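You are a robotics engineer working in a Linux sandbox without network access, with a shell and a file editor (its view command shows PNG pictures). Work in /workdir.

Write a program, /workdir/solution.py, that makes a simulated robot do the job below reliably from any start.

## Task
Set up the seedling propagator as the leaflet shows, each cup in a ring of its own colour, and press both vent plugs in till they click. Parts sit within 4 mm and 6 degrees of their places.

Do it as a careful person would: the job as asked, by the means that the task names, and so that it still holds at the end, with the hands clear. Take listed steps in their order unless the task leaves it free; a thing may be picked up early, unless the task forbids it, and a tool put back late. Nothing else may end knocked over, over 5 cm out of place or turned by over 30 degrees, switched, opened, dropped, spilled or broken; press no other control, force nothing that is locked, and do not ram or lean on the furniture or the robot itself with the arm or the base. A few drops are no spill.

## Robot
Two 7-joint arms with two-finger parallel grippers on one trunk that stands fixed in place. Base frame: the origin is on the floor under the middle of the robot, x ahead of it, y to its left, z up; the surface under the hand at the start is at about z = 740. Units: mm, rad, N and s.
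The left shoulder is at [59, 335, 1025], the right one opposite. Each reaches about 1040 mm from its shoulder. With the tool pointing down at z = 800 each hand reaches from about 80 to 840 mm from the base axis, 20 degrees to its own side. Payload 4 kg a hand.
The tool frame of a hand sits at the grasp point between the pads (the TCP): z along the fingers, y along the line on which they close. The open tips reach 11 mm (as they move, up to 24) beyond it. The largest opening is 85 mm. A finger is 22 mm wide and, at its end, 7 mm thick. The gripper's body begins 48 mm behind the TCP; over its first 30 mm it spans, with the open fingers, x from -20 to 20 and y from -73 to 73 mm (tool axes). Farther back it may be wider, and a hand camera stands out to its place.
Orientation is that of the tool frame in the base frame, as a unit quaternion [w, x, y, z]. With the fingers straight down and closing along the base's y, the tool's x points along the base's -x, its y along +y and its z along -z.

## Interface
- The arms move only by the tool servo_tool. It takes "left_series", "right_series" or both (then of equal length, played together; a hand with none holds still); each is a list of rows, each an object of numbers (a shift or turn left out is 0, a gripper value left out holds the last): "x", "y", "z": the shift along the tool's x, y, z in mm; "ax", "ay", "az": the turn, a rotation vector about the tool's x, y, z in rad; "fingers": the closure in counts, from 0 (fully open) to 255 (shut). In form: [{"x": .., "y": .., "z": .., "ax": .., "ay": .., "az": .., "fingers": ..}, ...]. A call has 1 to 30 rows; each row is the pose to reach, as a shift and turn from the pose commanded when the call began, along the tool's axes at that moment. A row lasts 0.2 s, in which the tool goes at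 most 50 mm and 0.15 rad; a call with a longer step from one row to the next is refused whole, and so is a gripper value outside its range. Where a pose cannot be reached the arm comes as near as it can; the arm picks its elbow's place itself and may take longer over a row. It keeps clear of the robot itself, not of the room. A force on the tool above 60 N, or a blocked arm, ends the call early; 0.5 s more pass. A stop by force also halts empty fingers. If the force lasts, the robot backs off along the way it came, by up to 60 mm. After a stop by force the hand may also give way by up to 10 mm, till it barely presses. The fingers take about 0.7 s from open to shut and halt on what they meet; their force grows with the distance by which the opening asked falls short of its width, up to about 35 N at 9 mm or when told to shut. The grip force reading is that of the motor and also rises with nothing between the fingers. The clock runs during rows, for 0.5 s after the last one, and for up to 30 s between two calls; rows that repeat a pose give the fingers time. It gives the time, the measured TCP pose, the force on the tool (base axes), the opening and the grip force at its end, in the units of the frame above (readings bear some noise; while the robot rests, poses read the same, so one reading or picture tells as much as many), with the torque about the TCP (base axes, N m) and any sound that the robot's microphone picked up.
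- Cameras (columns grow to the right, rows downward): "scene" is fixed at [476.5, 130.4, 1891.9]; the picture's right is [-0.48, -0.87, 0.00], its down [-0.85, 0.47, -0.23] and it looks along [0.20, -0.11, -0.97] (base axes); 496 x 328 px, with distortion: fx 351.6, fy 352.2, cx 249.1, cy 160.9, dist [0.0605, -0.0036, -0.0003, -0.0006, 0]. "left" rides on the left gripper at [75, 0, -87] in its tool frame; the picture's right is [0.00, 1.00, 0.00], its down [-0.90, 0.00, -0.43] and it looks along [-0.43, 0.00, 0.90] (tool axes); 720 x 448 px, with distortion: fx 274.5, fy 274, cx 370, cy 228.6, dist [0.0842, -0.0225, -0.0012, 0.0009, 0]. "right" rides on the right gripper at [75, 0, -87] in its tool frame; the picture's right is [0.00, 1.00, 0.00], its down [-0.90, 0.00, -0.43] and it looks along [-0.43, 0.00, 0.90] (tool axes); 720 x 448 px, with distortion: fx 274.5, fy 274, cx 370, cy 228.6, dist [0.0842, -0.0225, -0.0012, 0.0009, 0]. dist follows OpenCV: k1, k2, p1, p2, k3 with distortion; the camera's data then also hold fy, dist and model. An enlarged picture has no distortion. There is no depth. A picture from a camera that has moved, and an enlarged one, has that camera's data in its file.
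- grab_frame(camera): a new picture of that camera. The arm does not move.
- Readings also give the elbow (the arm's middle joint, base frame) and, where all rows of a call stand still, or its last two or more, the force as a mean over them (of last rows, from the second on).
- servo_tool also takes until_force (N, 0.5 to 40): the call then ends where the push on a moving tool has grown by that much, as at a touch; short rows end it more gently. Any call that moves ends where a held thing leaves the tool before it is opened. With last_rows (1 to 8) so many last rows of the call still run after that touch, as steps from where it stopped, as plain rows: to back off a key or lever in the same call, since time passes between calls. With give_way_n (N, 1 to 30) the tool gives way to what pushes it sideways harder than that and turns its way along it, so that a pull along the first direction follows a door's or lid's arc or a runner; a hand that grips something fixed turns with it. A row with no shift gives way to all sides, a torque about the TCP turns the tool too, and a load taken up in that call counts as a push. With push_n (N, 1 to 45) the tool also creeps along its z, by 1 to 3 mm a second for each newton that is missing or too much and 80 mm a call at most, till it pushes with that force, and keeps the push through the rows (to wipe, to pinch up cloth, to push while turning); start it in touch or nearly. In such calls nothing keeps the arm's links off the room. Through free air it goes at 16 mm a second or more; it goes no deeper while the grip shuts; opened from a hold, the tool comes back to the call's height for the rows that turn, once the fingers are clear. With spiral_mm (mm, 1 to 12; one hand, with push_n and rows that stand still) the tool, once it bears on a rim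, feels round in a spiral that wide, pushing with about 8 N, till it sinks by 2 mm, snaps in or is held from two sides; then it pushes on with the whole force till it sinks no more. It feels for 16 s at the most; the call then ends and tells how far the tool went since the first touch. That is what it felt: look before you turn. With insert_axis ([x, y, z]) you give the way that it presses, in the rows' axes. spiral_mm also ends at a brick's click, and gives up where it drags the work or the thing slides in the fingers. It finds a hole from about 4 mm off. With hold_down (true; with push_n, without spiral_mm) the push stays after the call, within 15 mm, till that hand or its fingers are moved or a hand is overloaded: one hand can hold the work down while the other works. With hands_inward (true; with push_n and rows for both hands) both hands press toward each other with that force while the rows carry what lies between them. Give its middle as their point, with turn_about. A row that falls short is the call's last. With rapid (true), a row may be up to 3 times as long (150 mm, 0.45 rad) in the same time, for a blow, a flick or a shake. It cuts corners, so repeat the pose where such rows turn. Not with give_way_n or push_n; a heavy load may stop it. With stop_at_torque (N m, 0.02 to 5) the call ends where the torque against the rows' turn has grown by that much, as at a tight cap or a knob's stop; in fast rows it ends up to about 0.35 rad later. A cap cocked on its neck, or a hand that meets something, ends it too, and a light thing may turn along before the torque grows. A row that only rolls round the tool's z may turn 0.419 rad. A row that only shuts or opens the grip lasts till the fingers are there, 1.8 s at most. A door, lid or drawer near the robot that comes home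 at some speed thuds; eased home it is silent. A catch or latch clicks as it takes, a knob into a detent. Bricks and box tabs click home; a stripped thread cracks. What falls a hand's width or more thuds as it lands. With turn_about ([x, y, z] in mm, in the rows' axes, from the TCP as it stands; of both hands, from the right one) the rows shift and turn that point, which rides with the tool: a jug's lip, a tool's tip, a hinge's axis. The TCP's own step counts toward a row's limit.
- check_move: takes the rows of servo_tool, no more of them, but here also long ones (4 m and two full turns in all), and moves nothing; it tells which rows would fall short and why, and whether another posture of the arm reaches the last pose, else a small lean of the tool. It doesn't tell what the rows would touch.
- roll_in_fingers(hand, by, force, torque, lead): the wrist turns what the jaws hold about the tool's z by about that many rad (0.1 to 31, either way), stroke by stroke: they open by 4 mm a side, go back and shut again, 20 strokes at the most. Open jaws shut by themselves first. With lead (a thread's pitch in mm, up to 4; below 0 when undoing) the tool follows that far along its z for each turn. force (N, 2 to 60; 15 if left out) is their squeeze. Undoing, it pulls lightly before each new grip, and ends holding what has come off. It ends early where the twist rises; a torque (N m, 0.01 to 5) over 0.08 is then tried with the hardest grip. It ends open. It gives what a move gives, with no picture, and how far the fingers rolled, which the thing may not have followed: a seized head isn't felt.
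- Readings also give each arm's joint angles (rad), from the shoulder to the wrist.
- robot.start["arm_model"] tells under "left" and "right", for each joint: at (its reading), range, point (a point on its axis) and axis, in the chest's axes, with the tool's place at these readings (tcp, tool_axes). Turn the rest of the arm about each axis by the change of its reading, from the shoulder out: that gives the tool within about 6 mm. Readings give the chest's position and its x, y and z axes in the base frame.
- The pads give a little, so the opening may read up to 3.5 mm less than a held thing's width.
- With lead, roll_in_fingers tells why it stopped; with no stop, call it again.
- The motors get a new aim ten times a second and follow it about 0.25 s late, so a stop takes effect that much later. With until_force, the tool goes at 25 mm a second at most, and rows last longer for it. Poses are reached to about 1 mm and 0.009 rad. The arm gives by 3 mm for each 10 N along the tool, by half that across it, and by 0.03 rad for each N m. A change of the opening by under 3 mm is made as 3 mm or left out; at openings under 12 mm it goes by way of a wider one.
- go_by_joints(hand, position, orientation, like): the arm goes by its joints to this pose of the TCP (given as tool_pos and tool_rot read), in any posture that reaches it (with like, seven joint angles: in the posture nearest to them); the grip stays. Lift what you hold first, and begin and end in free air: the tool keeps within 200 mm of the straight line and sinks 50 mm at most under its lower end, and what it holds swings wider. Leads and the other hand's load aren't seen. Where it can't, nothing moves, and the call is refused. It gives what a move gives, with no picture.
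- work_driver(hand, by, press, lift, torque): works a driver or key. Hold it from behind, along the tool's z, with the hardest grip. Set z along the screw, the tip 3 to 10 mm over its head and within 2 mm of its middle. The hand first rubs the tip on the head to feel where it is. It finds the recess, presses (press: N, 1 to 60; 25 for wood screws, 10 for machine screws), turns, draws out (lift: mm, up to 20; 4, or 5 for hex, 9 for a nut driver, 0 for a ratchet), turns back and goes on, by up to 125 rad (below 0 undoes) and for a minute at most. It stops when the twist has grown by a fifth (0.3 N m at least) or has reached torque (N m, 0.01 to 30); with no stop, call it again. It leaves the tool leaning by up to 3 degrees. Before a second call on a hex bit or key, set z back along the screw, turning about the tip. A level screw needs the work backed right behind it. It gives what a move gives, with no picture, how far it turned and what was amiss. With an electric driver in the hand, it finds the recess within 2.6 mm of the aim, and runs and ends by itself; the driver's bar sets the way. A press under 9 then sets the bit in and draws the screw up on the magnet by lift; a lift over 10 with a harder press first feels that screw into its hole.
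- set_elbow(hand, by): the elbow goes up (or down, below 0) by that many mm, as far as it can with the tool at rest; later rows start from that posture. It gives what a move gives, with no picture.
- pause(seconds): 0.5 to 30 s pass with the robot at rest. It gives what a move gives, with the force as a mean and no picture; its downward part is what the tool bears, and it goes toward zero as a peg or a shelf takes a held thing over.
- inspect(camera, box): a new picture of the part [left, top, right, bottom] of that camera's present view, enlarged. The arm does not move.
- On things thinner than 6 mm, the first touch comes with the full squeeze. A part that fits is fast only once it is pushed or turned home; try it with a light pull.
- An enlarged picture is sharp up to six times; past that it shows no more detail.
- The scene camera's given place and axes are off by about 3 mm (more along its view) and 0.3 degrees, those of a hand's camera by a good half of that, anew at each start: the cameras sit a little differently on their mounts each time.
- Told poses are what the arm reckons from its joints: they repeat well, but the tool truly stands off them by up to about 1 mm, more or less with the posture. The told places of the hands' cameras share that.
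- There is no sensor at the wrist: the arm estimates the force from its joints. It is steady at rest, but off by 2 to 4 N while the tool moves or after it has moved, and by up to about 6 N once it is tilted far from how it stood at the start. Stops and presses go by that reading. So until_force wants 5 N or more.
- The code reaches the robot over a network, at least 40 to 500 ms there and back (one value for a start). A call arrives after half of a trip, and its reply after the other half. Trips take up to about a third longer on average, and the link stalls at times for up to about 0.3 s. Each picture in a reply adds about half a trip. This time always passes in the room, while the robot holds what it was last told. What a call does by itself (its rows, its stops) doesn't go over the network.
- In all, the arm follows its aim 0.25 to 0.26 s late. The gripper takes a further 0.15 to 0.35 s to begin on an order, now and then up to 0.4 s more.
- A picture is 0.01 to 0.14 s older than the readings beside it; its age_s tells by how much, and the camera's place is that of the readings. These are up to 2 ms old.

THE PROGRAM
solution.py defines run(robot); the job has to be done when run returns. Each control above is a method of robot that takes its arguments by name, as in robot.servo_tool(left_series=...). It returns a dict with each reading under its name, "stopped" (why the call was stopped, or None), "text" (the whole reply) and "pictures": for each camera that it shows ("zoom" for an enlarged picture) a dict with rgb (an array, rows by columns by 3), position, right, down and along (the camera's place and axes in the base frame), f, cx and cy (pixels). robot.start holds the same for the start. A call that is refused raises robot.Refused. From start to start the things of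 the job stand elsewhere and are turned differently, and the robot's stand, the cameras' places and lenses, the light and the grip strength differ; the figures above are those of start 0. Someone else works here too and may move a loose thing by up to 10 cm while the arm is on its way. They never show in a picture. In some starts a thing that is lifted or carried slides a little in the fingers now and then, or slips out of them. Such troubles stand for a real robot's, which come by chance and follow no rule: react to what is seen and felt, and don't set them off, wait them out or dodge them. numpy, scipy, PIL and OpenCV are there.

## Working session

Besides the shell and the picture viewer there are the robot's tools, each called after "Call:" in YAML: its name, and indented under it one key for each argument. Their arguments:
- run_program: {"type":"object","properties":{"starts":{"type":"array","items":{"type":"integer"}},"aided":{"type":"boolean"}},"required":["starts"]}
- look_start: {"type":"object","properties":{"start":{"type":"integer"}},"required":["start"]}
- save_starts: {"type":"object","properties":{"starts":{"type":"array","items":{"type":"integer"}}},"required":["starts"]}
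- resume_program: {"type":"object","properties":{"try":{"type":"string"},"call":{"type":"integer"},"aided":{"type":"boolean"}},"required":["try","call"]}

Start 0 reads:
t: 0.0
left_tool_pos: [512.6, 181.2, 980.8]
left_tool_rot: [0.0, 0.0, 1.0, 0.0]
left_ft_force: [0.0, 0.0, 0.0]
left_wrist_torque: [0.0, 0.0, 0.0]
left_gripper_width: 85.3
left_grip_force: 0.0
left_joint angles: [-0.159, 0.572, -0.784, 1.47, 0.412, 1.269, 2.473]
left_elbow: [280.0, 373.2, 1381.0]
right_tool_pos: [498.5, -217.6, 980.3]
right_tool_rot: [0.001, 0.0, 1.0, 0.0]
right_ft_force: [0.0, 0.0, 0.0]
right_wrist_torque: [0.0, 0.0, 0.0]
right_gripper_width: 85.3
right_grip_force: 0.1
right_joint angles: [-0.368, 0.599, -1.016, 1.552, 0.524, 1.285, 2.421]
right_elbow: [274.0, -421.9, 1375.1]
chest position: [0.0, 0.1, 1024.7]
chest axes: [[1.0, 0.0, 0.0], [0.0, 1.0, 0.0], [0.0, 0.0, 1.0]]
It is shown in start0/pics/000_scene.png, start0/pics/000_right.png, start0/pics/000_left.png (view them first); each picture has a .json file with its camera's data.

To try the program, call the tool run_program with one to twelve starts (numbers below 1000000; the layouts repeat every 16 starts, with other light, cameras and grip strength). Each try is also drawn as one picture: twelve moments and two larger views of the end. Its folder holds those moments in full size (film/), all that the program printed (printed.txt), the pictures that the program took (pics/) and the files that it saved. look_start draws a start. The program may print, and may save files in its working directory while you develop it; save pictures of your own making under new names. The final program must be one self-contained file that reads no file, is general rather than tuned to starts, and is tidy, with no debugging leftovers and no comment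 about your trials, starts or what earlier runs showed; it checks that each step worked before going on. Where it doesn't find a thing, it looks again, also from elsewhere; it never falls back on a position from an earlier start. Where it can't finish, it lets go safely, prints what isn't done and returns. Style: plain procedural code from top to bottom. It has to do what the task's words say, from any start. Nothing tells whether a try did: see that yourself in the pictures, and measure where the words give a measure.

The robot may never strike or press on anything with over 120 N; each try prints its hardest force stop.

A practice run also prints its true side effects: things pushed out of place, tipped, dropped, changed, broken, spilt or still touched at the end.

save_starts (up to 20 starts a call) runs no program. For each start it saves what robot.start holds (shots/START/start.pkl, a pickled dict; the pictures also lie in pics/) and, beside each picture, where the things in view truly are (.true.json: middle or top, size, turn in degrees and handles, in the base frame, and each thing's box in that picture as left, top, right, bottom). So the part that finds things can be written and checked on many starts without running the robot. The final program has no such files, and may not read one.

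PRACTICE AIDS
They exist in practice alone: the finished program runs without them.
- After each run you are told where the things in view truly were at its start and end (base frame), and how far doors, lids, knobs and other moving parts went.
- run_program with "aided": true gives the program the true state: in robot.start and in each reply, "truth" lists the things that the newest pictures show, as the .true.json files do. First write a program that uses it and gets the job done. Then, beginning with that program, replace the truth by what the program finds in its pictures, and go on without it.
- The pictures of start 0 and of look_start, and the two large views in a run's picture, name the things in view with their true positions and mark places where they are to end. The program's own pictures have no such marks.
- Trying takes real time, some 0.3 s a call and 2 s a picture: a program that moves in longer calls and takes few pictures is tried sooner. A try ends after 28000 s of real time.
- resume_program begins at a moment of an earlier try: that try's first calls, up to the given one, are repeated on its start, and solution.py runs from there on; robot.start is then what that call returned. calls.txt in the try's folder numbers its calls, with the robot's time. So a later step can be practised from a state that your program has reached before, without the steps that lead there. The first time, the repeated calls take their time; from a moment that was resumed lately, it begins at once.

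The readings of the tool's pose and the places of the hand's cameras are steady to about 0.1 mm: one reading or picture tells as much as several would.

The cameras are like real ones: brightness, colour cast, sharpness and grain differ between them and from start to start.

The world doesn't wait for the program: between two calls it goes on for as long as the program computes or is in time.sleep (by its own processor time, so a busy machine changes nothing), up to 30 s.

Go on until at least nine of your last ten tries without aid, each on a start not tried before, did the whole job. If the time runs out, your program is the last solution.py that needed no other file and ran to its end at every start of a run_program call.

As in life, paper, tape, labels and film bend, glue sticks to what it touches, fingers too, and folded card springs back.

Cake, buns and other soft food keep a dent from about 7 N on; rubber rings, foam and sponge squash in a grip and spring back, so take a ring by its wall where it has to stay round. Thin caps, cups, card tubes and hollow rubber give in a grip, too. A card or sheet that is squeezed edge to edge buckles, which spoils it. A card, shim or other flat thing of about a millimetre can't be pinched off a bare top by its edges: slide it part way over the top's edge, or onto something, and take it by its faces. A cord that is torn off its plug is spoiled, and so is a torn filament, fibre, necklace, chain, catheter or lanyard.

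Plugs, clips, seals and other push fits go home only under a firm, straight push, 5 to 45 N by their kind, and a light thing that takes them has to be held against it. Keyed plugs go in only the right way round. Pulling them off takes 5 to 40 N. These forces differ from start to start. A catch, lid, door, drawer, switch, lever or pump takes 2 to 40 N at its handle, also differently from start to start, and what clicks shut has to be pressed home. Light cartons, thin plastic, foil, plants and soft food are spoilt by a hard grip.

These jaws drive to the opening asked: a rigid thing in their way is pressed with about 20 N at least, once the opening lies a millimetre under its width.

```bash
cd /workdir; ls -laR . | head -50; cat start0/pics/*.json; nproc; python3 -c "import cv2, scipy, numpy; print(cv2.__version__, scipy.__version__, numpy.__version__)"
```

```text
.:
total 16
drwxr-xr-x  4 agent agent 4096 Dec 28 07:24 .
drwxr-xr-x 22 root  root  4096 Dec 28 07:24 ..
drwxr-xr-x  2 agent agent 4096 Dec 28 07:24 pics
drwxr-xr-x  3 agent agent 4096 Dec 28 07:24 start0

./pics:
total 8
drwxr-xr-x 2 agent agent 4096 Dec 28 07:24 .
drwxr-xr-x 4 agent agent 4096 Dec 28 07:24 ..

./start0:
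total 12
drwxr-xr-x 3 agent agent 4096 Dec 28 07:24 .
drwxr-xr-x 4 agent agent 4096 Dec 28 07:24 ..
drwxr-xr-x 2 agent agent 4096 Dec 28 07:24 pics

./start0/pics:
total 992
drwxr-xr-x 2 agent agent   4096 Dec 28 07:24 .
drwxr-xr-x 3 agent agent   4096 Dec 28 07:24 ..
-rw-r--r-- 1 agent agent    270 Jan  1  1970 000_left.json
-rw-r--r-- 1 agent agent 360746 Jan  1  1970 000_left.png
-rw-r--r-- 1 agent agent    272 Jan  1  1970 000_right.json
-rw-r--r-- 1 agent agent 374219 Jan  1  1970 000_right.png
-rw-r--r-- 1 agent agent    276 Jan  1  1970 000_scene.json
-rw-r--r-- 1 agent agent 250360 Jan  1  1970 000_scene.png
{"position": [437.5, 180.7, 1067.8], "right": [-0.0004, 1.0, -0.0003], "down": [0.9032, 0.0006, 0.4292], "along": [0.4292, -0.0, -0.9032], "f": 274.5, "cx": 370.0, "cy": 228.6, "fy": 274.0, "dist": [0.0842, -0.0225, -0.0012, 0.0009, 0], "model": "radial", "age_s": 0.03}{"position": [422.7, -216.8, 1066.6], "right": [0.0007, 1.0, 0.0009], "down": [0.9026, -0.001, 0.4305], "along": [0.4305, 0.0005, -0.9026], "f": 274.5, "cx": 370.0, "cy": 228.6, "fy": 274.0, "dist": [0.0842, -0.0225, -0.0012, 0.0009, 0], "model": "radial", "age_s": 0.042}{"position": [476.5, 130.4, 1891.9], "right": [-0.4848, -0.8746, 0.0], "down": [-0.8514, 0.4719, -0.2289], "along": [0.2002, -0.111, -0.9735], "f": 351.6, "cx": 249.1, "cy": 160.9, "fy": 352.2, "dist": [0.0605, -0.0036, -0.0003, -0.0006, 0], "model": "radial", "age_s": 0.086}2
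4.12.0 1.16.1 2.3.5
```

View /workdir/start0/pics/000_scene.png

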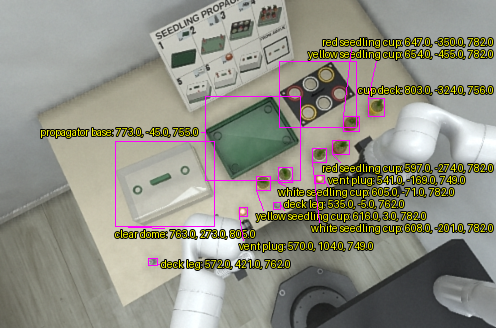

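View /workdir/start0/pics/000_right.png

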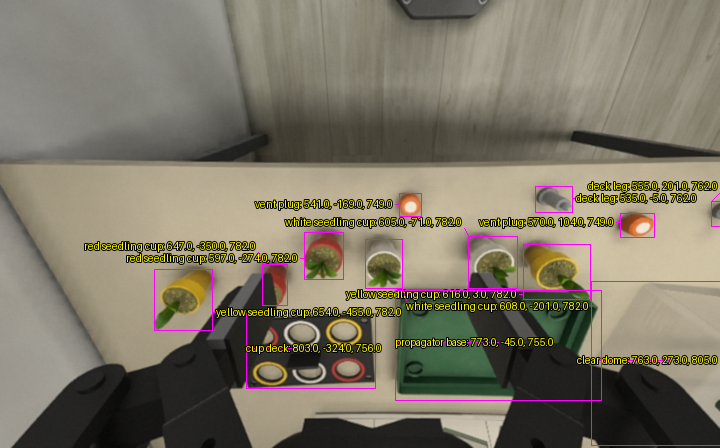

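View /workdir/start0/pics/000_left.png

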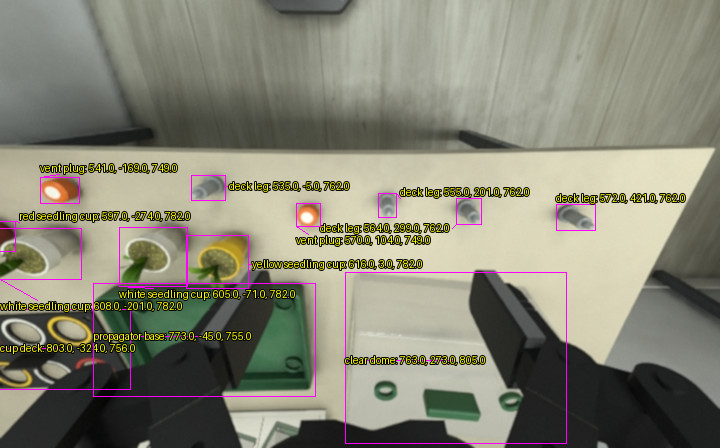

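Call:
save_starts:
  starts: [0,1,2,3,4,5,6,7,8,9,10,11,12,13,14,15]

```text
shots/0: start.pkl, pics/000_scene.true.json, pics/000_right.true.json, pics/000_left.true.json
shots/1: start.pkl, pics/000_scene.true.json, pics/000_right.true.json, pics/000_left.true.json
shots/2: start.pkl, pics/000_scene.true.json, pics/000_right.true.json, pics/000_left.true.json
shots/3: start.pkl, pics/000_scene.true.json, pics/000_right.true.json, pics/000_left.true.json
shots/4: start.pkl, pics/000_scene.true.json, pics/000_right.true.json, pics/000_left.true.json
shots/5: start.pkl, pics/000_scene.true.json, pics/000_right.true.json, pics/000_left.true.json
shots/6: start.pkl, pics/000_scene.true.json, pics/000_right.true.json, pics/000_left.true.json
shots/7: start.pkl, pics/000_scene.true.json, pics/000_right.true.json, pics/000_left.true.json
shots/8: start.pkl, pics/000_scene.true.json, pics/000_right.true.json, pics/000_left.true.json
shots/9: start.pkl, pics/000_scene.true.json, pics/000_right.true.json, pics/000_left.true.json
shots/10: start.pkl, pics/000_scene.true.json, pics/000_right.true.json, pics/000_left.true.json
shots/11: start.pkl, pics/000_scene.true.json, pics/000_right.true.json, pics/000_left.true.json
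shots/12: start.pkl, pics/000_scene.true.json, pics/000_right.true.json, pics/000_left.true.json
shots/13: start.pkl, pics/000_scene.true.json, pics/000_right.true.json, pics/000_left.true.json
shots/14: start.pkl, pics/000_scene.true.json, pics/000_right.true.json, pics/000_left.true.json
shots/15: start.pkl, pics/000_scene.true.json, pics/000_right.true.json, pics/000_left.true.json
```

```bash
cd /workdir; ls -R shots | head -40; cat shots/0/pics/*scene*.true.json
```

```text
shots:
0
1
10
11
12
13
14
15
2
3
4
5
6
7
8
9

shots/0:
pics
start.pkl

shots/0/pics:
000_left.json
000_left.png
000_left.true.json
000_right.json
000_right.png
000_right.true.json
000_scene.json
000_scene.png
000_scene.true.json

shots/1:
pics
start.pkl

shots/1/pics:
000_left.json
000_left.png
{"time_s": 0.0, "things": [{"name": "deck leg", "centre": [535.0, -5.0, 762.0], "size": [22.0, 22.0, 45.0], "yaw": -88.0, "tilt": 0, "foot_top_z": [740.0, 785.0], "box": [273, 202, 280, 209]}, {"name": "deck leg", "centre": [555.0, 201.0, 762.0], "size": [22.0, 22.0, 45.0], "yaw": -133.0, "tilt": 0, "foot_top_z": [740.0, 785.0]}, {"name": "deck leg", "centre": [564.0, 299.0, 762.0], "size": [22.0, 22.0, 45.0], "yaw": -104.0, "tilt": 0, "foot_top_z": [740.0, 785.0]}, {"name": "deck leg", "centre": [572.0, 421.0, 762.0], "size": [22.0, 22.0, 45.0], "yaw": -180.0, "tilt": 0, "foot_top_z": [740.0, 785.0], "box": [148, 258, 157, 265]}, {"name": "cup deck", "centre": [803.0, -324.0, 756.0], "size": [220.0, 150.0, 32.0], "yaw": -87.0, "tilt": 0, "foot_top_z": [740.0, 772.0], "box": [279, 61, 356, 127]}, {"name": "red seedling cup", "centre": [597.0, -274.0, 782.0], "size": [45.0, 45.0, 85.0], "yaw": -106.0, "tilt": 0, "foot_top_z": [740.0, 825.0], "box": [332, 140, 349, 154]}, {"name": "white seedling cup", "centre":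 [605.0, -71.0, 782.0], "size": [45.0, 45.0, 85.0], "yaw": -7.0, "tilt": 0, "foot_top_z": [740.0, 825.0], "box": [278, 167, 292, 182]}, {"name": "yellow seedling cup", "centre": [654.0, -455.0, 782.0], "size": [45.0, 45.0, 85.0], "yaw": -37.0, "tilt": 0, "foot_top_z": [740.0, 825.0], "box": [368, 98, 384, 116]}, {"name": "yellow seedling cup", "centre": [616.0, 3.0, 782.0], "size": [45.0, 45.0, 85.0], "yaw": 62.0, "tilt": 0, "foot_top_z": [740.0, 825.0], "box": [256, 176, 270, 190]}, {"name": "white seedling cup", "centre": [608.0, -201.0, 782.0], "size": [45.0, 45.0, 85.0], "yaw": 110.0, "tilt": 0, "foot_top_z": [740.0, 825.0], "box": [312, 148, 326, 162]}, {"name": "red seedling cup", "centre": [647.0, -350.0, 782.0], "size": [45.0, 45.0, 85.0], "yaw": 90.0, "tilt": 0, "foot_top_z": [740.0, 825.0], "box": [343, 116, 359, 131]}, {"name": "clear dome", "centre": [763.0, 273.0, 805.0], "size": [250.0, 180.0, 131.0], "yaw": -96.0, "tilt": 0, "foot_top_z": [740.0, 871.0], "box": [115, 141, 214, 226]}, {"name": "vent plug", "centre": [541.0, -169.0, 749.0], "size": [26.0, 26.0, 19.0], "yaw": 12.0, "tilt": 0, "foot_top_z": [740.0, 759.0], "box": [315, 175, 324, 183]}, {"name": "vent plug", "centre": [570.0, 104.0, 749.0], "size": [26.0, 26.0, 19.0], "yaw": 96.0, "tilt": 0, "foot_top_z": [740.0, 759.0], "box": [239, 207, 247, 216]}, {"name": "propagator base", "centre": [773.0, -45.0, 755.0], "size": [260.0, 190.0, 30.0], "yaw": -90.0, "tilt": 0, "foot_top_z": [740.0, 770.0], "box": [205, 96, 300, 180]}]}
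```

```bash
cd /workdir; cat > show.py <<'E'
import json,sys
for s in range(16):
    th={}
    for c in ['scene','left','right']:
        d=json.load(open(f'shots/{s}/pics/000_{c}.true.json'))
        for t in d['things']:
            th[(t['name'],tuple(t['centre']))]=t
    print('--- start',s)
    for k in sorted(th):
        t=th[k]
        print('  ',t['name'],t['centre'],t['size'],t['yaw'],t['foot_top_z'], {k:v for k,v in t.items() if k not in ('name','centre','size','yaw','foot_top_z','box','tilt')} or '')
E
python3 show.py | head -100
python3 - <<'E'
import pickle
d=pickle.load(open('/workdir/shots/0/start.pkl','rb'))
for k,v in d.items():
    if k=='pictures':
        for c,p in v.items(): print(c,{kk:(vv.shape if hasattr(vv,'shape') else vv) for kk,vv in p.items()})
    else: print(k,v)
E
```

```text
--- start 0
   clear dome [763.0, 273.0, 805.0] [250.0, 180.0, 131.0] -96.0 [740.0, 871.0] 
   cup deck [803.0, -324.0, 756.0] [220.0, 150.0, 32.0] -87.0 [740.0, 772.0] 
   deck leg [535.0, -5.0, 762.0] [22.0, 22.0, 45.0] -88.0 [740.0, 785.0] 
   deck leg [555.0, 201.0, 762.0] [22.0, 22.0, 45.0] -133.0 [740.0, 785.0] 
   deck leg [564.0, 299.0, 762.0] [22.0, 22.0, 45.0] -104.0 [740.0, 785.0] 
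   deck leg [572.0, 421.0, 762.0] [22.0, 22.0, 45.0] -180.0 [740.0, 785.0] 
   propagator base [773.0, -45.0, 755.0] [260.0, 190.0, 30.0] -90.0 [740.0, 770.0] 
   red seedling cup [597.0, -274.0, 782.0] [45.0, 45.0, 85.0] -106.0 [740.0, 825.0] 
   red seedling cup [647.0, -350.0, 782.0] [45.0, 45.0, 85.0] 90.0 [740.0, 825.0] 
   vent plug [541.0, -169.0, 749.0] [26.0, 26.0, 19.0] 12.0 [740.0, 759.0] 
   vent plug [570.0, 104.0, 749.0] [26.0, 26.0, 19.0] 96.0 [740.0, 759.0] 
   white seedling cup [605.0, -71.0, 782.0] [45.0, 45.0, 85.0] -7.0 [740.0, 825.0] 
   white seedling cup [608.0, -201.0, 782.0] [45.0, 45.0, 85.0] 110.0 [740.0, 825.0] 
   yellow seedling cup [616.0, 3.0, 782.0] [45.0, 45.0, 85.0] 62.0 [740.0, 825.0] 
   yellow seedling cup [654.0, -455.0, 782.0] [45.0, 45.0, 85.0] -37.0 [740.0, 825.0] 
--- start 1
   clear dome [798.0, 289.0, 805.0] [250.0, 180.0, 131.0] -97.0 [740.0, 871.0] 
   cup deck [879.0, -361.0, 756.0] [220.0, 150.0, 32.0] 77.0 [740.0, 772.0] 
   deck leg [546.0, 21.0, 762.0] [22.0, 22.0, 45.0] 100.0 [740.0, 785.0] 
   deck leg [621.0, 227.0, 762.0] [22.0, 22.0, 45.0] -176.0 [740.0, 785.0] 
   deck leg [622.0, 316.0, 762.0] [22.0, 22.0, 45.0] -158.0 [740.0, 785.0] 
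   deck leg [640.0, 160.0, 762.0] [22.0, 22.0, 45.0] -162.0 [740.0, 785.0] 
   propagator base [773.0, -45.0, 755.0] [260.0, 190.0, 30.0] -90.0 [740.0, 770.0] 
   red seedling cup [678.0, -237.0, 782.0] [45.0, 45.0, 85.0] 16.0 [740.0, 825.0] 
   red seedling cup [688.0, -318.0, 782.0] [45.0, 45.0, 85.0] -50.0 [740.0, 825.0] 
   vent plug [589.0, -136.0, 749.0] [26.0, 26.0, 19.0] 68.0 [740.0, 759.0] 
   vent plug [598.0, 35.0, 749.0] [26.0, 26.0, 19.0] 76.0 [740.0, 759.0] 
   white seedling cup [559.0, -498.0, 782.0] [45.0, 45.0, 85.0] 113.0 [740.0, 825.0] 
   white seedling cup [586.0, -357.0, 782.0] [45.0, 45.0, 85.0] -128.0 [740.0, 825.0] 
   yellow seedling cup [568.0, -47.0, 782.0] [45.0, 45.0, 85.0] 31.0 [740.0, 825.0] 
   yellow seedling cup [581.0, -254.0, 782.0] [45.0, 45.0, 85.0] 75.0 [740.0, 825.0] 
--- start 2
   clear dome [764.0, 322.0, 805.0] [250.0, 180.0, 131.0] -91.0 [740.0, 871.0] 
   cup deck [913.0, -286.0, 756.0] [220.0, 150.0, 32.0] -113.0 [740.0, 772.0] 
   deck leg [595.0, 112.0, 762.0] [22.0, 22.0, 45.0] -45.0 [740.0, 785.0] 
   deck leg [596.0, 456.0, 762.0] [22.0, 22.0, 45.0] 114.0 [740.0, 785.0] 
   deck leg [624.0, 279.0, 762.0] [22.0, 22.0, 45.0] 155.0 [740.0, 785.0] 
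   deck leg [642.0, 162.0, 762.0] [22.0, 22.0, 45.0] 152.0 [740.0, 785.0] 
   red seedling cup [713.0, -363.0, 782.0] [45.0, 45.0, 85.0] -168.0 [740.0, 825.0] 
   red seedling cup [722.0, -203.0, 782.0] [45.0, 45.0, 85.0] 122.0 [740.0, 825.0] 
   vent plug [538.0, 236.0, 749.0] [26.0, 26.0, 19.0] 80.0 [740.0, 759.0] 
   vent plug [569.0, -21.0, 749.0] [26.0, 26.0, 19.0] 16.0 [740.0, 759.0] 
   white seedling cup [630.0, -413.0, 782.0] [45.0, 45.0, 85.0] -12.0 [740.0, 825.0] 
   white seedling cup [630.0, -41.0, 782.0] [45.0, 45.0, 85.0] -164.0 [740.0, 825.0] 
   yellow seedling cup [563.0, -160.0, 782.0] [45.0, 45.0, 85.0] 131.0 [740.0, 825.0] 
   yellow seedling cup [581.0, -272.0, 782.0] [45.0, 45.0, 85.0] -172.0 [740.0, 825.0] 
--- start 3
   clear dome [790.0, 328.0, 805.0] [250.0, 180.0, 131.0] -87.0 [740.0, 871.0] 
   cup deck [871.0, -390.0, 756.0] [220.0, 150.0, 32.0] 46.0 [740.0, 772.0] 
   deck leg [503.0, 172.0, 762.0] [22.0, 22.0, 45.0] -98.0 [740.0, 785.0] 
   deck leg [602.0, 363.0, 762.0] [22.0, 22.0, 45.0] 19.0 [740.0, 785.0] 
   deck leg [634.0, 153.0, 762.0] [22.0, 22.0, 45.0] -123.0 [740.0, 785.0] 
   deck leg [647.0, 340.0, 762.0] [22.0, 22.0, 45.0] 30.0 [740.0, 785.0] 
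   red seedling cup [572.0, -3.0, 782.0] [45.0, 45.0, 85.0] -105.0 [740.0, 825.0] 
   red seedling cup [652.0, -193.0, 782.0] [45.0, 45.0, 85.0] -27.0 [740.0, 825.0] 
   vent plug [565.0, 122.0, 749.0] [26.0, 26.0, 19.0] -17.0 [740.0, 759.0] 
   vent plug [576.0, -125.0, 749.0] [26.0, 26.0, 19.0] -119.0 [740.0, 759.0] 
   white seedling cup [563.0, -257.0, 782.0] [45.0, 45.0, 85.0] 75.0 [740.0, 825.0] 
   white seedling cup [633.0, -82.0, 782.0] [45.0, 45.0, 85.0] 90.0 [740.0, 825.0] 
   yellow seedling cup [619.0, -374.0, 782.0] [45.0, 45.0, 85.0] -63.0 [740.0, 825.0] 
   yellow seedling cup [736.0, -201.0, 782.0] [45.0, 45.0, 85.0] 159.0 [740.0, 825.0] 
--- start 4
   clear dome [804.0, 270.0, 805.0] [250.0, 180.0, 131.0] -68.0 [740.0, 871.0] 
   cup deck [849.0, -394.0, 756.0] [220.0, 150.0, 32.0] 89.0 [740.0, 772.0] 
   deck leg [573.0, -174.0, 762.0] [22.0, 22.0, 45.0] 50.0 [740.0, 785.0] 
   deck leg [607.0, 45.0, 762.0] [22.0, 22.0, 45.0] -58.0 [740.0, 785.0] 
   deck leg [664.0, -51.0, 762.0] [22.0, 22.0, 45.0] -14.0 [740.0, 785.0] 
   deck leg [727.0, 70.0, 762.0] [22.0, 22.0, 45.0] -167.0 [740.0, 785.0] 
   red seedling cup [609.0, -399.0, 782.0] [45.0, 45.0, 85.0] 11.0 [740.0, 825.0] 
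   red seedling cup [683.0, -503.0, 782.0] [45.0, 45.0, 85.0] -66.0 [740.0, 825.0] 
   vent plug [611.0, -269.0, 749.0] [26.0, 26.0, 19.0] -26.0 [740.0, 759.0] 
   vent plug [628.0, 184.0, 749.0] [26.0, 26.0, 19.0] -158.0 [740.0, 759.0] 
   white seedling cup [670.0, -321.0, 782.0] [45.0, 45.0, 85.0] 88.0 [740.0, 825.0] 
   white seedling cup [706.0, -412.0, 782.0] [45.0, 45.0, 85.0] -111.0 [740.0, 825.0] 
   yellow seedling cup [647.0, -129.0, 782.0] [45.0, 45.0, 85.0] 114.0 [740.0, 825.0] 
   yellow seedling cup [671.0, -207.0, 782.0] [45.0, 45.0, 85.0] -68.0 [740.0, 825.0] 
--- start 5
   clear dome [939.0, 301.0, 805.0] [250.0, 180.0, 131.0] -172.0 [740.0, 871.0] 
   cup deck [812.0, -338.0, 756.0] [220.0, 150.0, 32.0] -86.0 [740.0, 772.0] 
   deck leg [573.0, 32.0, 762.0] [22.0, 22.0, 45.0] -1.0 [740.0, 785.0] 
   deck leg [604.0, 313.0, 762.0] [22.0, 22.0, 45.0] -76.0 [740.0, 785.0] 
   deck leg [628.0, 239.0, 762.0] [22.0, 22.0, 45.0] -123.0 [740.0, 785.0] 
   deck leg [687.0, 441.0, 762.0] [22.0, 22.0, 45.0] 138.0 [740.0, 785.0] 
   red seedling cup [606.0, -83.0, 782.0] [45.0, 45.0, 85.0] -125.0 [740.0, 825.0] 
   red seedling cup [652.0, -226.0, 782.0] [45.0, 45.0, 85.0] -88.0 [740.0, 825.0] 
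   vent plug [577.0, -181.0, 749.0] [26.0, 26.0, 19.0] 75.0 [740.0, 759.0] 
   vent plug [712.0, 142.0, 749.0] [26.0, 26.0, 19.0] 143.0 [740.0, 759.0] 
   white seedling cup [529.0, -362.0, 782.0] [45.0, 45.0, 85.0] 27.0 [740.0, 825.0] 
   white seedling cup [669.0, -303.0, 782.0] [45.0, 45.0, 85.0] -144.0 [740.0, 825.0] 
   yellow seedling cup [538.0, -261.0, 782.0] [45.0, 45.0, 85.0] -127.0 [740.0, 825.0] 
   yellow seedling cup [601.0, -458.0, 782.0] [45.0, 45.0, 85.0] 156.0 [740.0, 825.0] 
--- start 6
   clear dome [908.0, 230.0, 805.0] [250.0, 180.0, 131.0] -178.0 [740.0, 871.0] 
   cup deck [917.0, -500.0, 756.0] [220.0, 150.0, 32.0] -85.0 [740.0, 772.0] 
   deck leg [537.0, 213.0, 762.0] [22.0, 22.0, 45.0] 68.0 [740.0, 785.0] 
   deck leg [685.0, 101.0, 762.0] [22.0, 22.0, 45.0] -65.0 [740.0, 785.0] 
   deck leg [715.0, 264.0, 762.0] [22.0, 22.0, 45.0] -85.0 [740.0, 785.0] 
   red seedling cup [717.0, -332.0, 782.0] [45.0, 45.0, 85.0] 148.0 [740.0, 825.0] 
   red seedling cup [723.0, -440.0, 782.0] [45.0, 45.0, 85.0] -106.0 [740.0, 825.0] 
stopped None
text t: 0.0
left_tool_pos: [512.6, 181.2, 980.8]
left_tool_rot: [0.0, 0.0, 1.0, 0.0]
left_ft_force: [0.0, 0.0, 0.0]
left_wrist_torque: [0.0, 0.0, 0.0]
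left_gripper_width: 85.3
left_grip_force: 0.0
left_joint angles: [-0.159, 0.572, -0.784, 1.47, 0.412, 1.269, 2.473]
left_elbow: [280.0, 373.2, 1381.0]
right_tool_pos: [498.5, -217.6, 980.3]
right_tool_rot: [0.001, 0.0, 1.0, 0.0]
right_ft_force: [0.0, 0.0, 0.0]
right_wrist_torque: [0.0, 0.0, 0.0]
right_gripper_width: 85.3
right_grip_force: 0.1
right_joint angles: [-0.368, 0.599, -1.016, 1.552, 0.524, 1.285, 2.421]
right_elbow: [274.0, -421.9, 1375.1]
chest position: [0.0, 0.1, 1024.7]
chest axes: [[1.0, 0.0, 0.0], [0.0, 1.0, 0.0], [0.0, 0.0, 1.0]]
t 0.0
left_tool_pos [512.6, 181.2, 980.8]
left_tool_rot [0.0, 0.0, 1.0, 0.0]
left_ft_force [0.0, 0.0, 0.0]
left_wrist_torque [0.0, 0.0, 0.0]
left_gripper_width 85.3
left_grip_force 0.0
left_joint angles [-0.159, 0.572, -0.784, 1.47, 0.412, 1.269, 2.473]
left_elbow [280.0, 373.2, 1381.0]
right_tool_pos [498.5, -217.6, 980.3]
right_tool_rot [0.001, 0.0, 1.0, 0.0]
right_ft_force [0.0, 0.0, 0.0]
right_wrist_torque [0.0, 0.0, 0.0]
right_gripper_width 85.3
right_grip_force 0.1
right_joint angles [-0.368, 0.599, -1.016, 1.552, 0.524, 1.285, 2.421]
right_elbow [274.0, -421.9, 1375.1]
chest position [0.0, 0.1, 1024.7]
chest axes [[1.0, 0.0, 0.0], [0.0, 1.0, 0.0], [0.0, 0.0, 1.0]]
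scene {'position': (3,), 'right': (3,), 'down': (3,), 'along': (3,), 'f': 351.6, 'cx': 249.1, 'cy': 160.9, 'fy': 352.2, 'dist': (5,), 'model': 'radial', 'age_s': 0.086, 'rgb': (328, 496, 3)}
right {'position': (3,), 'right': (3,), 'down': (3,), 'along': (3,), 'f': 274.5, 'cx': 370.0, 'cy': 228.6, 'fy': 274.0, 'dist': (5,), 'model': 'radial', 'age_s': 0.042, 'rgb': (448, 720, 3)}
left {'position': (3,), 'right': (3,), 'down': (3,), 'along': (3,), 'f': 274.5, 'cx': 370.0, 'cy': 228.6, 'fy': 274.0, 'dist': (5,), 'model': 'radial', 'age_s': 0.03, 'rgb': (448, 720, 3)}
arm_model {'left': {'at': [-0.15865, 0.57194, -0.784, 1.47009, 0.41155, 1.26903, 2.47313], 'range': [[-3.05433, 3.05433], [-2.19911, 2.19911], [-3.05433, 3.05433], [0.03491, 2.53073], [-3.05433, 3.05433], [-2.04204, 2.04204], [-3.05433, 3.05433]], 'point': [[60.0, 330.0, -128.4], [59.2, 335.3, 0.0], [170.6, 359.6, 176.9], [280.0, 372.5, 356.2], [433.2, 244.2, 296.8], [512.5, 181.4, 265.4], [512.5, 181.2, 97.9]], 'axis': [[0.0, 0.0, -1.0], [-0.1581, 0.9874, 0.0], [0.5345, 0.0855, 0.8409], [0.4744, 0.793, -0.3822], [0.7497, -0.5915, -0.2968], [0.6193, 0.7851, -0.0002], [0.0002, -0.0004, -1.0]], 'slides': [False, False, False, False, False, False, False], 'tcp': [512.5, 181.1, -44.1], 'tool_axes': [[-1.0, -0.0005, -0.0002], [-0.0005, 1.0, -0.0004], [0.0002, -0.0004, -1.0]]}, 'right': {'at': [-0.36774, 0.59935, -1.01508, 1.55177, 0.5236, 1.28386, 2.4213], 'range': [[-3.05433, 3.05433], [-2.19911, 2.19911], [-3.05433, 3.05433], [0.03491, 2.53073], [-3.05433, 3.05433], [-2.04204, 2.04204], [-3.05433, 3.05433]], 'point': [[60.0, -330.0, -128.4], [58.1, -335.0, 0.0], [166.5, -383.6, 173.7], [274.3, -421.5, 350.5], [421.7, -285.0, 294.8], [498.1, -217.9, 265.0], [498.2, -217.7, 97.5]], 'axis': [[0.0, 0.0, 1.0], [0.3594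, 0.9332, 0.0], [-0.5264, 0.2027, -0.8257], [-0.465, 0.7444, 0.4792], [-0.7217, -0.6323, 0.2818], [-0.6591, 0.752, -0.0007], [-0.0014, -0.0004, 1.0]], 'slides': [False, False, False, False, False, False, False], 'tcp': [498.4, -217.6, -44.5], 'tool_axes': [[-1.0, 0.0007, -0.0014], [0.0007, 1.0, 0.0004], [0.0014, 0.0004, -1.0]]}}Traceback (most recent call last):
  File "/workdir/show.py", line 11, in <module>
    print('  ',t['name'],t['centre'],t['size'],t['yaw'],t['foot_top_z'], {k:v for k,v in t.items() if k not in ('name','centre','size','yaw','foot_top_z','box','tilt')} or '')
    ~~~~~^^^^^^^^^^^^^^^^^^^^^^^^^^^^^^^^^^^^^^^^^^^^^^^^^^^^^^^^^^^^^^^^^^^^^^^^^^^^^^^^^^^^^^^^^^^^^^^^^^^^^^^^^^^^^^^^^^^^^^^^^^^^^^^^^^^^^^^^^^^^^^^^^^^^^^^^^^^^^^^^^^^^^^
BrokenPipeError: [Errno 32] Broken pipe
```

```bash
cd /workdir; python3 - <<'E'
import cv2,numpy as np
ims=[cv2.imread(f'shots/{s}/pics/000_scene.png') for s in range(16)]
print([i.shape for i in ims])
for k in range(2):
    sub=[cv2.resize(i,(496,328)) for i in ims[k*8:k*8+8]]
    sub.append(np.zeros_like(sub[0]))
    m=np.vstack([np.hstack(sub[r*3:r*3+3]) for r in range(3)])
    cv2.imwrite(f'pics/m{k}.png',m)
E
```

```text
[(328, 496, 3), (328, 496, 3), (328, 496, 3), (328, 496, 3), (328, 496, 3), (328, 496, 3), (328, 496, 3), (328, 496, 3), (328, 496, 3), (328, 496, 3), (328, 496, 3), (328, 496, 3), (328, 496, 3), (328, 496, 3), (328, 496, 3), (328, 496, 3)]
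```

View /workdir/pics/m0.png

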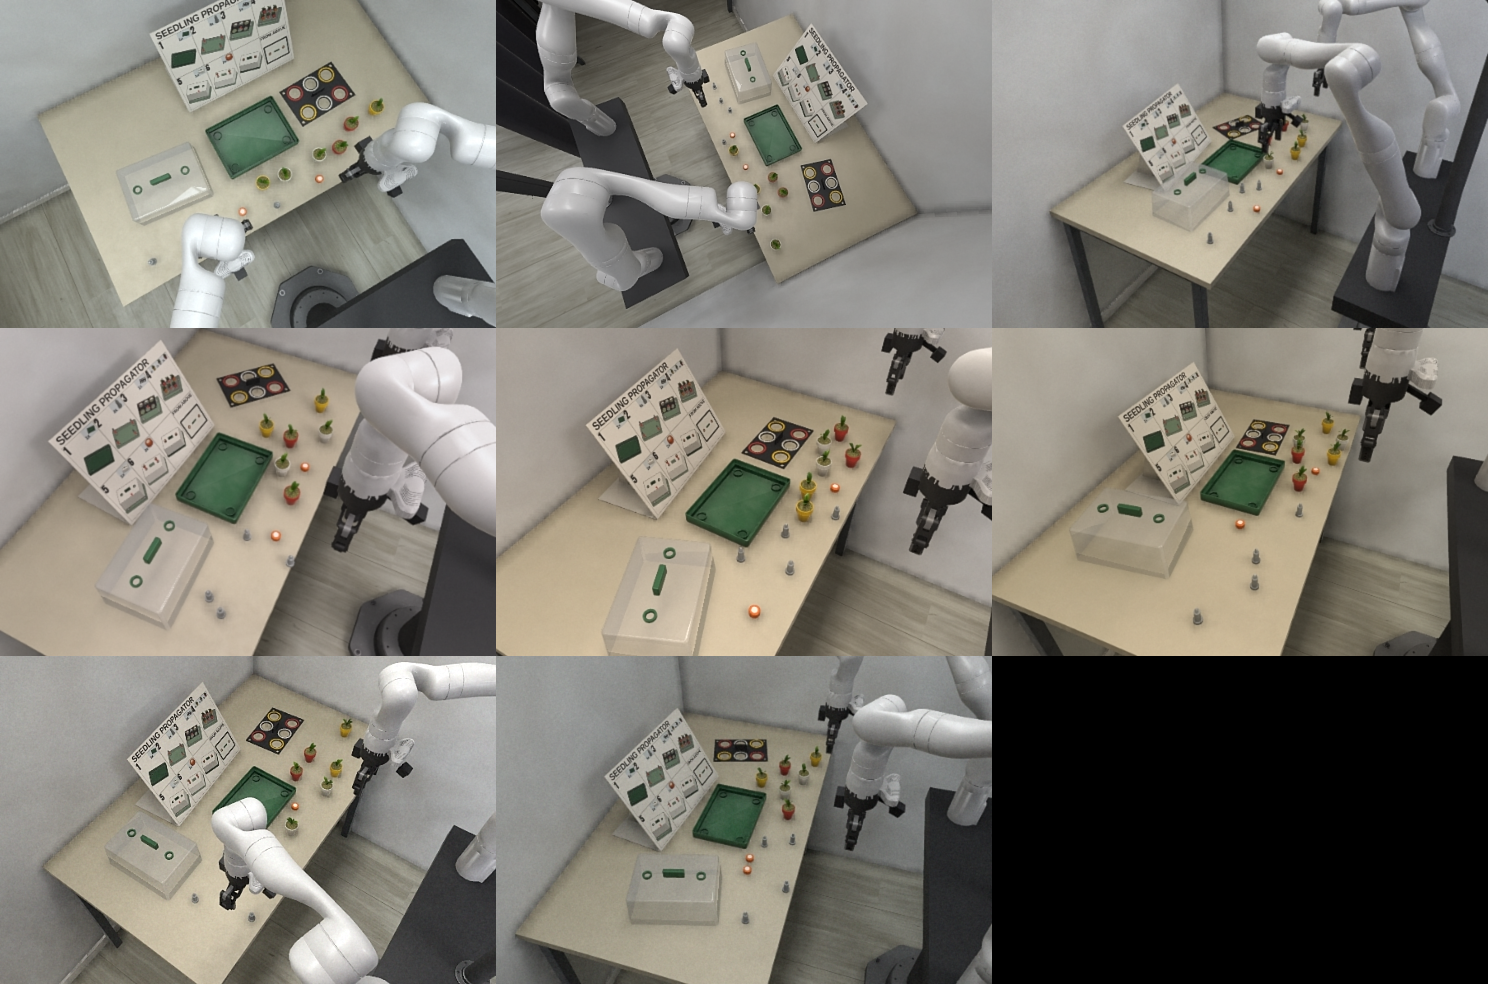

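View /workdir/pics/m1.png

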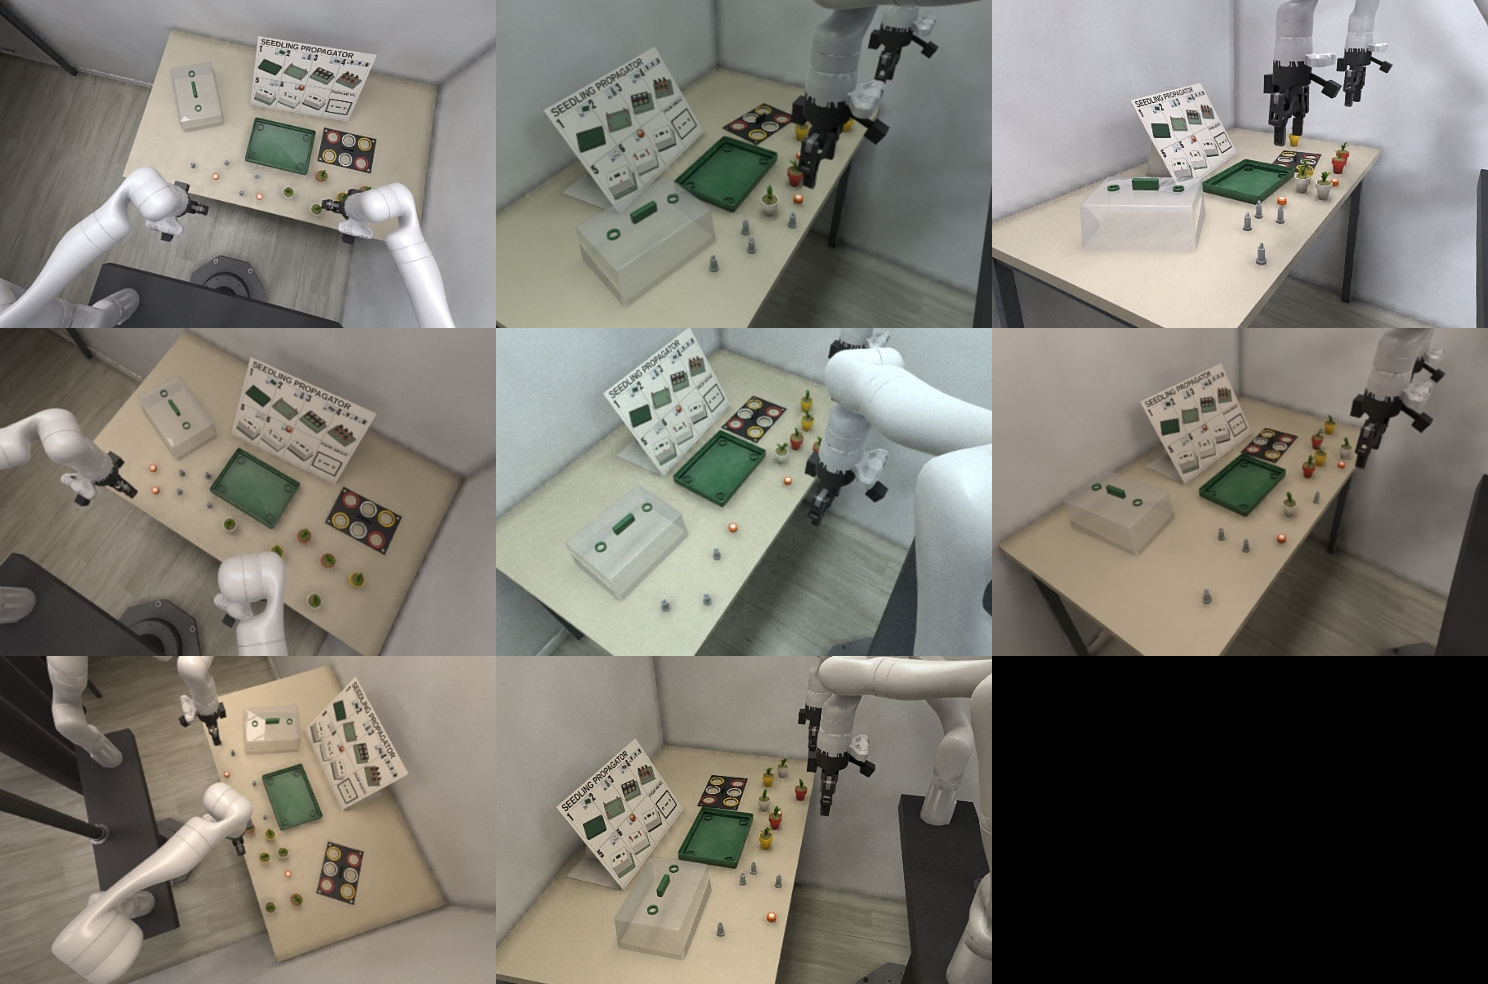

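```bash
cd /workdir; python3 - <<'E'
import json,pickle
for s in range(16):
    th={}
    for c in ['scene','left','right']:
        d=json.load(open(f'shots/{s}/pics/000_{c}.true.json'))
        for t in d['things']:
            th[(t['name'],tuple(t['centre']))]=t
    st=pickle.load(open(f'shots/{s}/start.pkl','rb'))
    print('--- start',s,st['left_tool_pos'],st['left_tool_rot'],st['right_tool_pos'],st['right_tool_rot'],st['chest position'], st['pictures']['scene']['position'],st['pictures']['left']['f'],st['pictures']['right']['f'],st['pictures']['left']['rgb'].shape)
    from collections import defaultdict
    g=defaultdict(list)
    for k in sorted(th):
        t=th[k]
        n=t['name'].split()[-1]
        g[n].append((t['name'][0] if n=='cup' else '')+'(%d,%d%s)'%(t['centre'][0],t['centre'][1],',%d'%t['yaw'] if n in('dome','deck','base') else '')+('' if t['foot_top_z'][0]==740 else str(t['foot_top_z'])))
    print('   ',' | '.join(n+' '+' '.join(v) for n,v in g.items()))
E
```

```text
--- start 0 [512.6, 181.2, 980.8] [0.0, 0.0, 1.0, 0.0] [498.5, -217.6, 980.3] [0.001, 0.0, 1.0, 0.0] [0.0, 0.1, 1024.7] [ 476.5  130.4 1891.9] 274.5 274.5 (448, 720, 3)
    dome (763,273,-96) | deck (803,-324,-87) | leg (535,-5) (555,201) (564,299) (572,421) | base (773,-45,-90) | cup r(597,-274) r(647,-350) w(605,-71) w(608,-201) y(616,3) y(654,-455) | plug (541,-169) (570,104)
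--- start 1 [518.9, 162.1, 981.7] [0.0, 0.0, 1.0, 0.0] [483.4, -334.1, 1003.1] [0.001, -0.001, 1.0, 0.0] [-0.0, 0.1, 1024.8] [ 471.6 -374.9 1873.9] 274.5 274.5 (448, 720, 3)
    dome (798,289,-97) | deck (879,-361,77) | leg (546,21) (621,227) (622,316) (640,160) | base (773,-45,-90) | cup r(678,-237) r(688,-318) w(559,-498) w(586,-357) y(568,-47) y(581,-254) | plug (589,-136) (598,35)
--- start 2 [478.0, 258.9, 1058.9] [0.001, -0.001, 1.0, 0.001] [497.9, -218.6, 1054.1] [0.001, 0.0, 1.0, 0.0] [0.1, -0.1, 1024.8] [ -46.1 1360.3 1776.4] 274.5 274.5 (448, 720, 3)
    dome (764,322,-91) | deck (913,-286,-113) | leg (595,112) (596,456) (624,279) (642,162) | cup r(713,-363) r(722,-203) w(630,-413) w(630,-41) y(563,-160) y(581,-272) | plug (538,236) (569,-21)
--- start 3 [410.5, 209.3, 1083.1] [0.001, -0.002, 1.0, 0.0] [434.0, -153.8, 1063.3] [0.0, 0.001, 1.0, 0.0] [0.1, -0.0, 1024.8] [ 420.4  579.4 1695.3] 274.5 274.5 (448, 720, 3)
    dome (790,328,-87) | deck (871,-390,46) | leg (503,172) (602,363) (634,153) (647,340) | cup r(572,-3) r(652,-193) w(563,-257) w(633,-82) y(619,-374) y(736,-201) | plug (565,122) (576,-125)
--- start 4 [375.3, 23.3, 1005.8] [0.0, 0.0, 1.0, 0.0] [559.2, -479.3, 993.5] [0.0, 0.0, 1.0, 0.0] [0.0, 0.1, 1024.6] [ 408.2  624.8 1604.1] 274.5 274.5 (448, 720, 3)
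    dome (804,270,-68) | deck (849,-394,89) | leg (573,-174) (607,45) (664,-51) (727,70) | cup r(609,-399) r(683,-503) w(670,-321) w(706,-412) y(647,-129) y(671,-207) | plug (611,-269) (628,184)
--- start 5 [434.6, 148.9, 1083.2] [0.0, 0.001, 1.0, 0.0] [508.3, -367.7, 1062.0] [0.001, 0.0, 1.0, 0.0] [0.0, -0.2, 1024.7] [ 425.   821.1 1474.1] 274.5 274.5 (448, 720, 3)
    dome (939,301,-172) | deck (812,-338,-86) | leg (573,32) (604,313) (628,239) (687,441) | cup r(606,-83) r(652,-226) w(529,-362) w(669,-303) y(538,-261) y(601,-458) | plug (577,-181) (712,142)
--- start 6 [533.8, 258.2, 1015.5] [0.001, 0.0, 1.0, 0.0] [427.3, -170.0, 1087.3] [0.001, -0.001, 1.0, 0.0] [-0.0, 0.1, 1024.6] [ 242.1  632.4 2020.3] 274.5 274.5 (448, 720, 3)
    dome (908,230,-178) | deck (917,-500,-85) | leg (537,213) (685,101) (715,264) | cup r(717,-332) r(723,-440) w(592,-333) w(604,-118) y(607,-431) y(676,-635) | plug (636,-51) (647,-213)
--- start 7 [422.9, 180.5, 1062.0] [0.0, 0.0, 1.0, 0.0] [534.2, -289.6, 982.8] [0.0, -0.002, 1.0, 0.001] [0.1, 0.1, 1024.8] [ 453.8  946.5 1821.3] 274.5 274.5 (448, 720, 3)
    dome (867,274,15) | deck (908,-483,-163) | leg (569,153) (592,-39) (655,290) (677,-2) | base (823,-95,-90) | cup r(634,-153) r(701,-388) w(621,-353) w(669,-251) y(597,-476) y(767,-292) | plug (699,122) (706,74)
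--- start 8 [435.5, 146.6, 1083.6] [0.0, 0.0, 1.0, 0.0] [539.8, -319.8, 1003.2] [0.001, 0.001, 1.0, 0.0] [0.3, 0.0, 1024.7] [ 417.4  -48.7 1977.5] 274.5 274.5 (448, 720, 3)
    dome (888,288,-155) | deck (824,-368,-90) | leg (546,14) (609,237) (627,-29) (652,104) | base (773,-95,-90) | cup r(661,-454) r(683,-279) w(550,-283) w(589,-166) y(618,-374) y(669,-574) | plug (549,-59) (586,133)
--- start 9 [499.6, 213.3, 1034.6] [0.0, 0.0, 1.0, 0.0] [494.9, -223.4, 1008.3] [0.0, 0.0, 1.0, 0.001] [0.0, -0.1, 1024.7] [ 336.5  769.7 1473.3] 274.5 274.5 (448, 720, 3)
    dome (835,325,75) | deck (872,-285,-102) | leg (582,97) (632,215) (671,174) (679,300) | cup r(641,-50) r(716,-384) w(615,-245) w(651,87) y(608,-384) y(715,-263) | plug (604,12) (674,-166)
--- start 10 [539.4, 319.6, 990.5] [0.0, 0.0, 1.0, 0.0] [528.4, -127.3, 995.9] [0.0, 0.0, 1.0, 0.0] [-0.0, 0.2, 1024.8] [ 247.9 1019.8 1190.8] 274.5 274.5 (448, 720, 3)
    dome (841,433,-151) | deck (732,-217,-79) | leg (548,417) (588,237) (641,310) (647,240) | base (773,55,-90) | cup r(568,-182) r(581,-272) w(543,46) w(613,30) y(627,-35) y(820,-403) | plug (543,-64) (626,143)
--- start 11 [507.6, 192.8, 993.7] [-0.001, 0.0, 1.0, 0.0] [474.8, -264.5, 1061.2] [0.001, 0.0, 1.0, 0.0] [0.1, 0.0, 1024.7] [ 443.8 -277.2 1944.5] 274.5 274.5 (448, 720, 3)
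    dome (841,276,-114) | deck (876,-469,92) | leg (620,122) (634,6) (681,154) (722,71) | cup r(682,-428) r(711,-325) w(551,-450) w(611,-97) y(616,-276) y(678,-532) | plug (580,196) (642,252)
--- start 12 [374.6, 26.6, 1019.1] [0.0, 0.001, 1.0, -0.001] [506.9, -369.2, 1017.1] [0.001, 0.0, 1.0, 0.0] [-0.1, 0.1, 1024.8] [ 265.6  517.2 1644.6] 274.5 274.5 (448, 720, 3)
    dome (805,226,-95) | deck (813,-420,-90) | leg (531,-295) (547,242) (599,127) (624,308) | base (773,-145,-90) | cup r(533,-367) r(615,-364) w(544,-585) w(627,-279) y(627,-469) y(677,-562) | plug (563,-208) (610,31)
--- start 13 [437.1, 143.8, 1058.7] [0.001, 0.0, 1.0, -0.001] [472.1, -268.3, 1006.2] [0.0, 0.0, 1.0, 0.0] [0.1, 0.1, 1024.8] [ 306.5  843.8 1486.4] 274.5 274.5 (448, 720, 3)
    dome (1026,402,-174) | deck (881,-226,-85) | leg (581,-5) (651,478) (659,292) (742,295) | cup r(665,-116) r(718,-304) w(601,-299) w(627,98) y(661,-206) y(722,-439) | plug (587,-231) (594,208)
--- start 14 [522.3, 149.2, 1011.1] [0.0, 0.0, 1.0, 0.0] [489.6, -236.7, 1025.3] [0.001, 0.0, 1.0, 0.001] [-0.2, 0.1, 1024.9] [ 480.6 -410.  1876.3] 274.5 274.5 (448, 720, 3)
    dome (786,221,166) | deck (854,-460,-125) | leg (549,257) (591,186) (635,-148) (638,16) | base (773,-95,-90) | cup r(555,-181) r(640,-503) w(535,-498) w(651,-317) y(574,-313) y(626,-231) | plug (534,95) (646,-402)
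--- start 15 [436.6, 145.2, 1075.4] [0.0, 0.001, 1.0, -0.001] [499.3, -215.8, 1024.0] [0.001, 0.002, 1.0, 0.001] [-0.1, -0.1, 1024.7] [ 434.1 1057.6 1684. ] 274.5 274.5 (448, 720, 3)
    dome (817,305,-90) | deck (829,-325,-88) | leg (541,123) (624,85) (646,137) (661,330) | base (773,-45,-90) | cup r(534,-345) r(599,-150) w(626,-491) w(655,-245) y(610,-39) y(671,-410) | plug (539,255) (597,-216)
```

Call:
look_start:
  start: 3

```text
t: 0.0
left_tool_pos: [410.5, 209.3, 1083.1]
left_tool_rot: [0.001, -0.002, 1.0, 0.0]
left_ft_force: [0.0, 0.0, 0.0]
left_wrist_torque: [0.0, 0.0, 0.0]
left_gripper_width: 85.0
left_grip_force: 0.0
left_joint angles: [-0.623, 0.476, -1.461, 1.557, 0.475, 1.532, 2.293]
left_elbow: [206.0, 448.1, 1402.0]
right_tool_pos: [434.0, -153.8, 1063.3]
right_tool_rot: [0.0, 0.001, 1.0, 0.0]
right_ft_force: [0.0, 0.0, 0.0]
right_wrist_torque: [0.0, 0.0, 0.0]
right_gripper_width: 85.0
right_grip_force: 0.0
right_joint angles: [-0.101, 0.339, -0.757, 1.492, 0.234, 1.403, 2.473]
right_elbow: [193.9, -351.0, 1422.9]
chest position: [0.1, -0.0, 1024.8]
chest axes: [[1.0, 0.0, 0.0], [0.0, 1.0, 0.0], [0.0, 0.0, 1.0]]
pictures: runs/002_start3/pics/000_scene.png, runs/002_start3/pics/000_right.png, runs/002_start3/pics/000_left.png
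```

View /workdir/runs/002_start3/pics/000_scene.png

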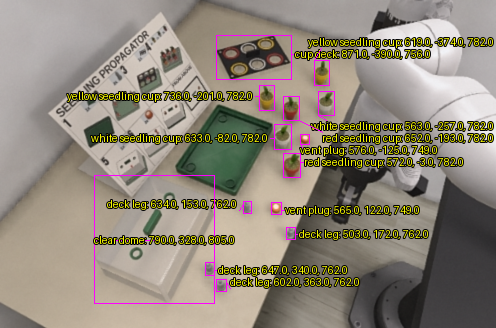

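```bash
cd /workdir; cat > solution.py <<'E'
import numpy as np, pickle
from scipy.spatial.transform import Rotation as Rot

def R_of(q): return Rot.from_quat([q[1],q[2],q[3],q[0]]).as_matrix()
DOWN=np.array([[-1.,0,0],[0,1,0],[0,0,-1]])
def Rz(a): return Rot.from_euler('z',a,degrees=True).as_matrix()
def Ry(a): return Rot.from_euler('y',a,degrees=True).as_matrix()
def run(robot):
    st={'r':robot.start}
    def move(h,p,R):
        r=st['r']
        p0=np.array(r[h+'_tool_pos']);R0=R_of(r[h+'_tool_rot'])
        d=R0.T@(np.array(p)-p0); rv=Rot.from_matrix(R0.T@R).as_rotvec()
        n=int(max(1,np.ceil(np.linalg.norm(d)/40),np.ceil(np.linalg.norm(rv)/0.14)))
        rows=[dict(zip(['x','y','z','ax','ay','az'],map(float,np.r_[d,rv]*(i+1)/n))) for i in range(n)]
        r=robot.servo_tool(**{h+'_series':rows}); st['r']=r
        print(r['text'], list(r.keys()), list(r['pictures'].keys()))
    move('left',[600,200,1000],DOWN)
    move('left',[620,50,1000],Ry(-20)@DOWN)
    r=robot.grab_frame(camera='left'); print(r['text'], list(r.keys()))
    r=robot.inspect(camera='left',box=[160,100,500,330]); print(r['text'],{k:v for k,v in r['pictures']['zoom'].items() if k!='rgb'})
    r=robot.inspect(camera='scene',box=[140,0,310,120])
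    move('left',[620,300,1000],DOWN)
    r=robot.inspect(camera='scene',box=[200,60,370,190])
E
```

```text
(no output)
```

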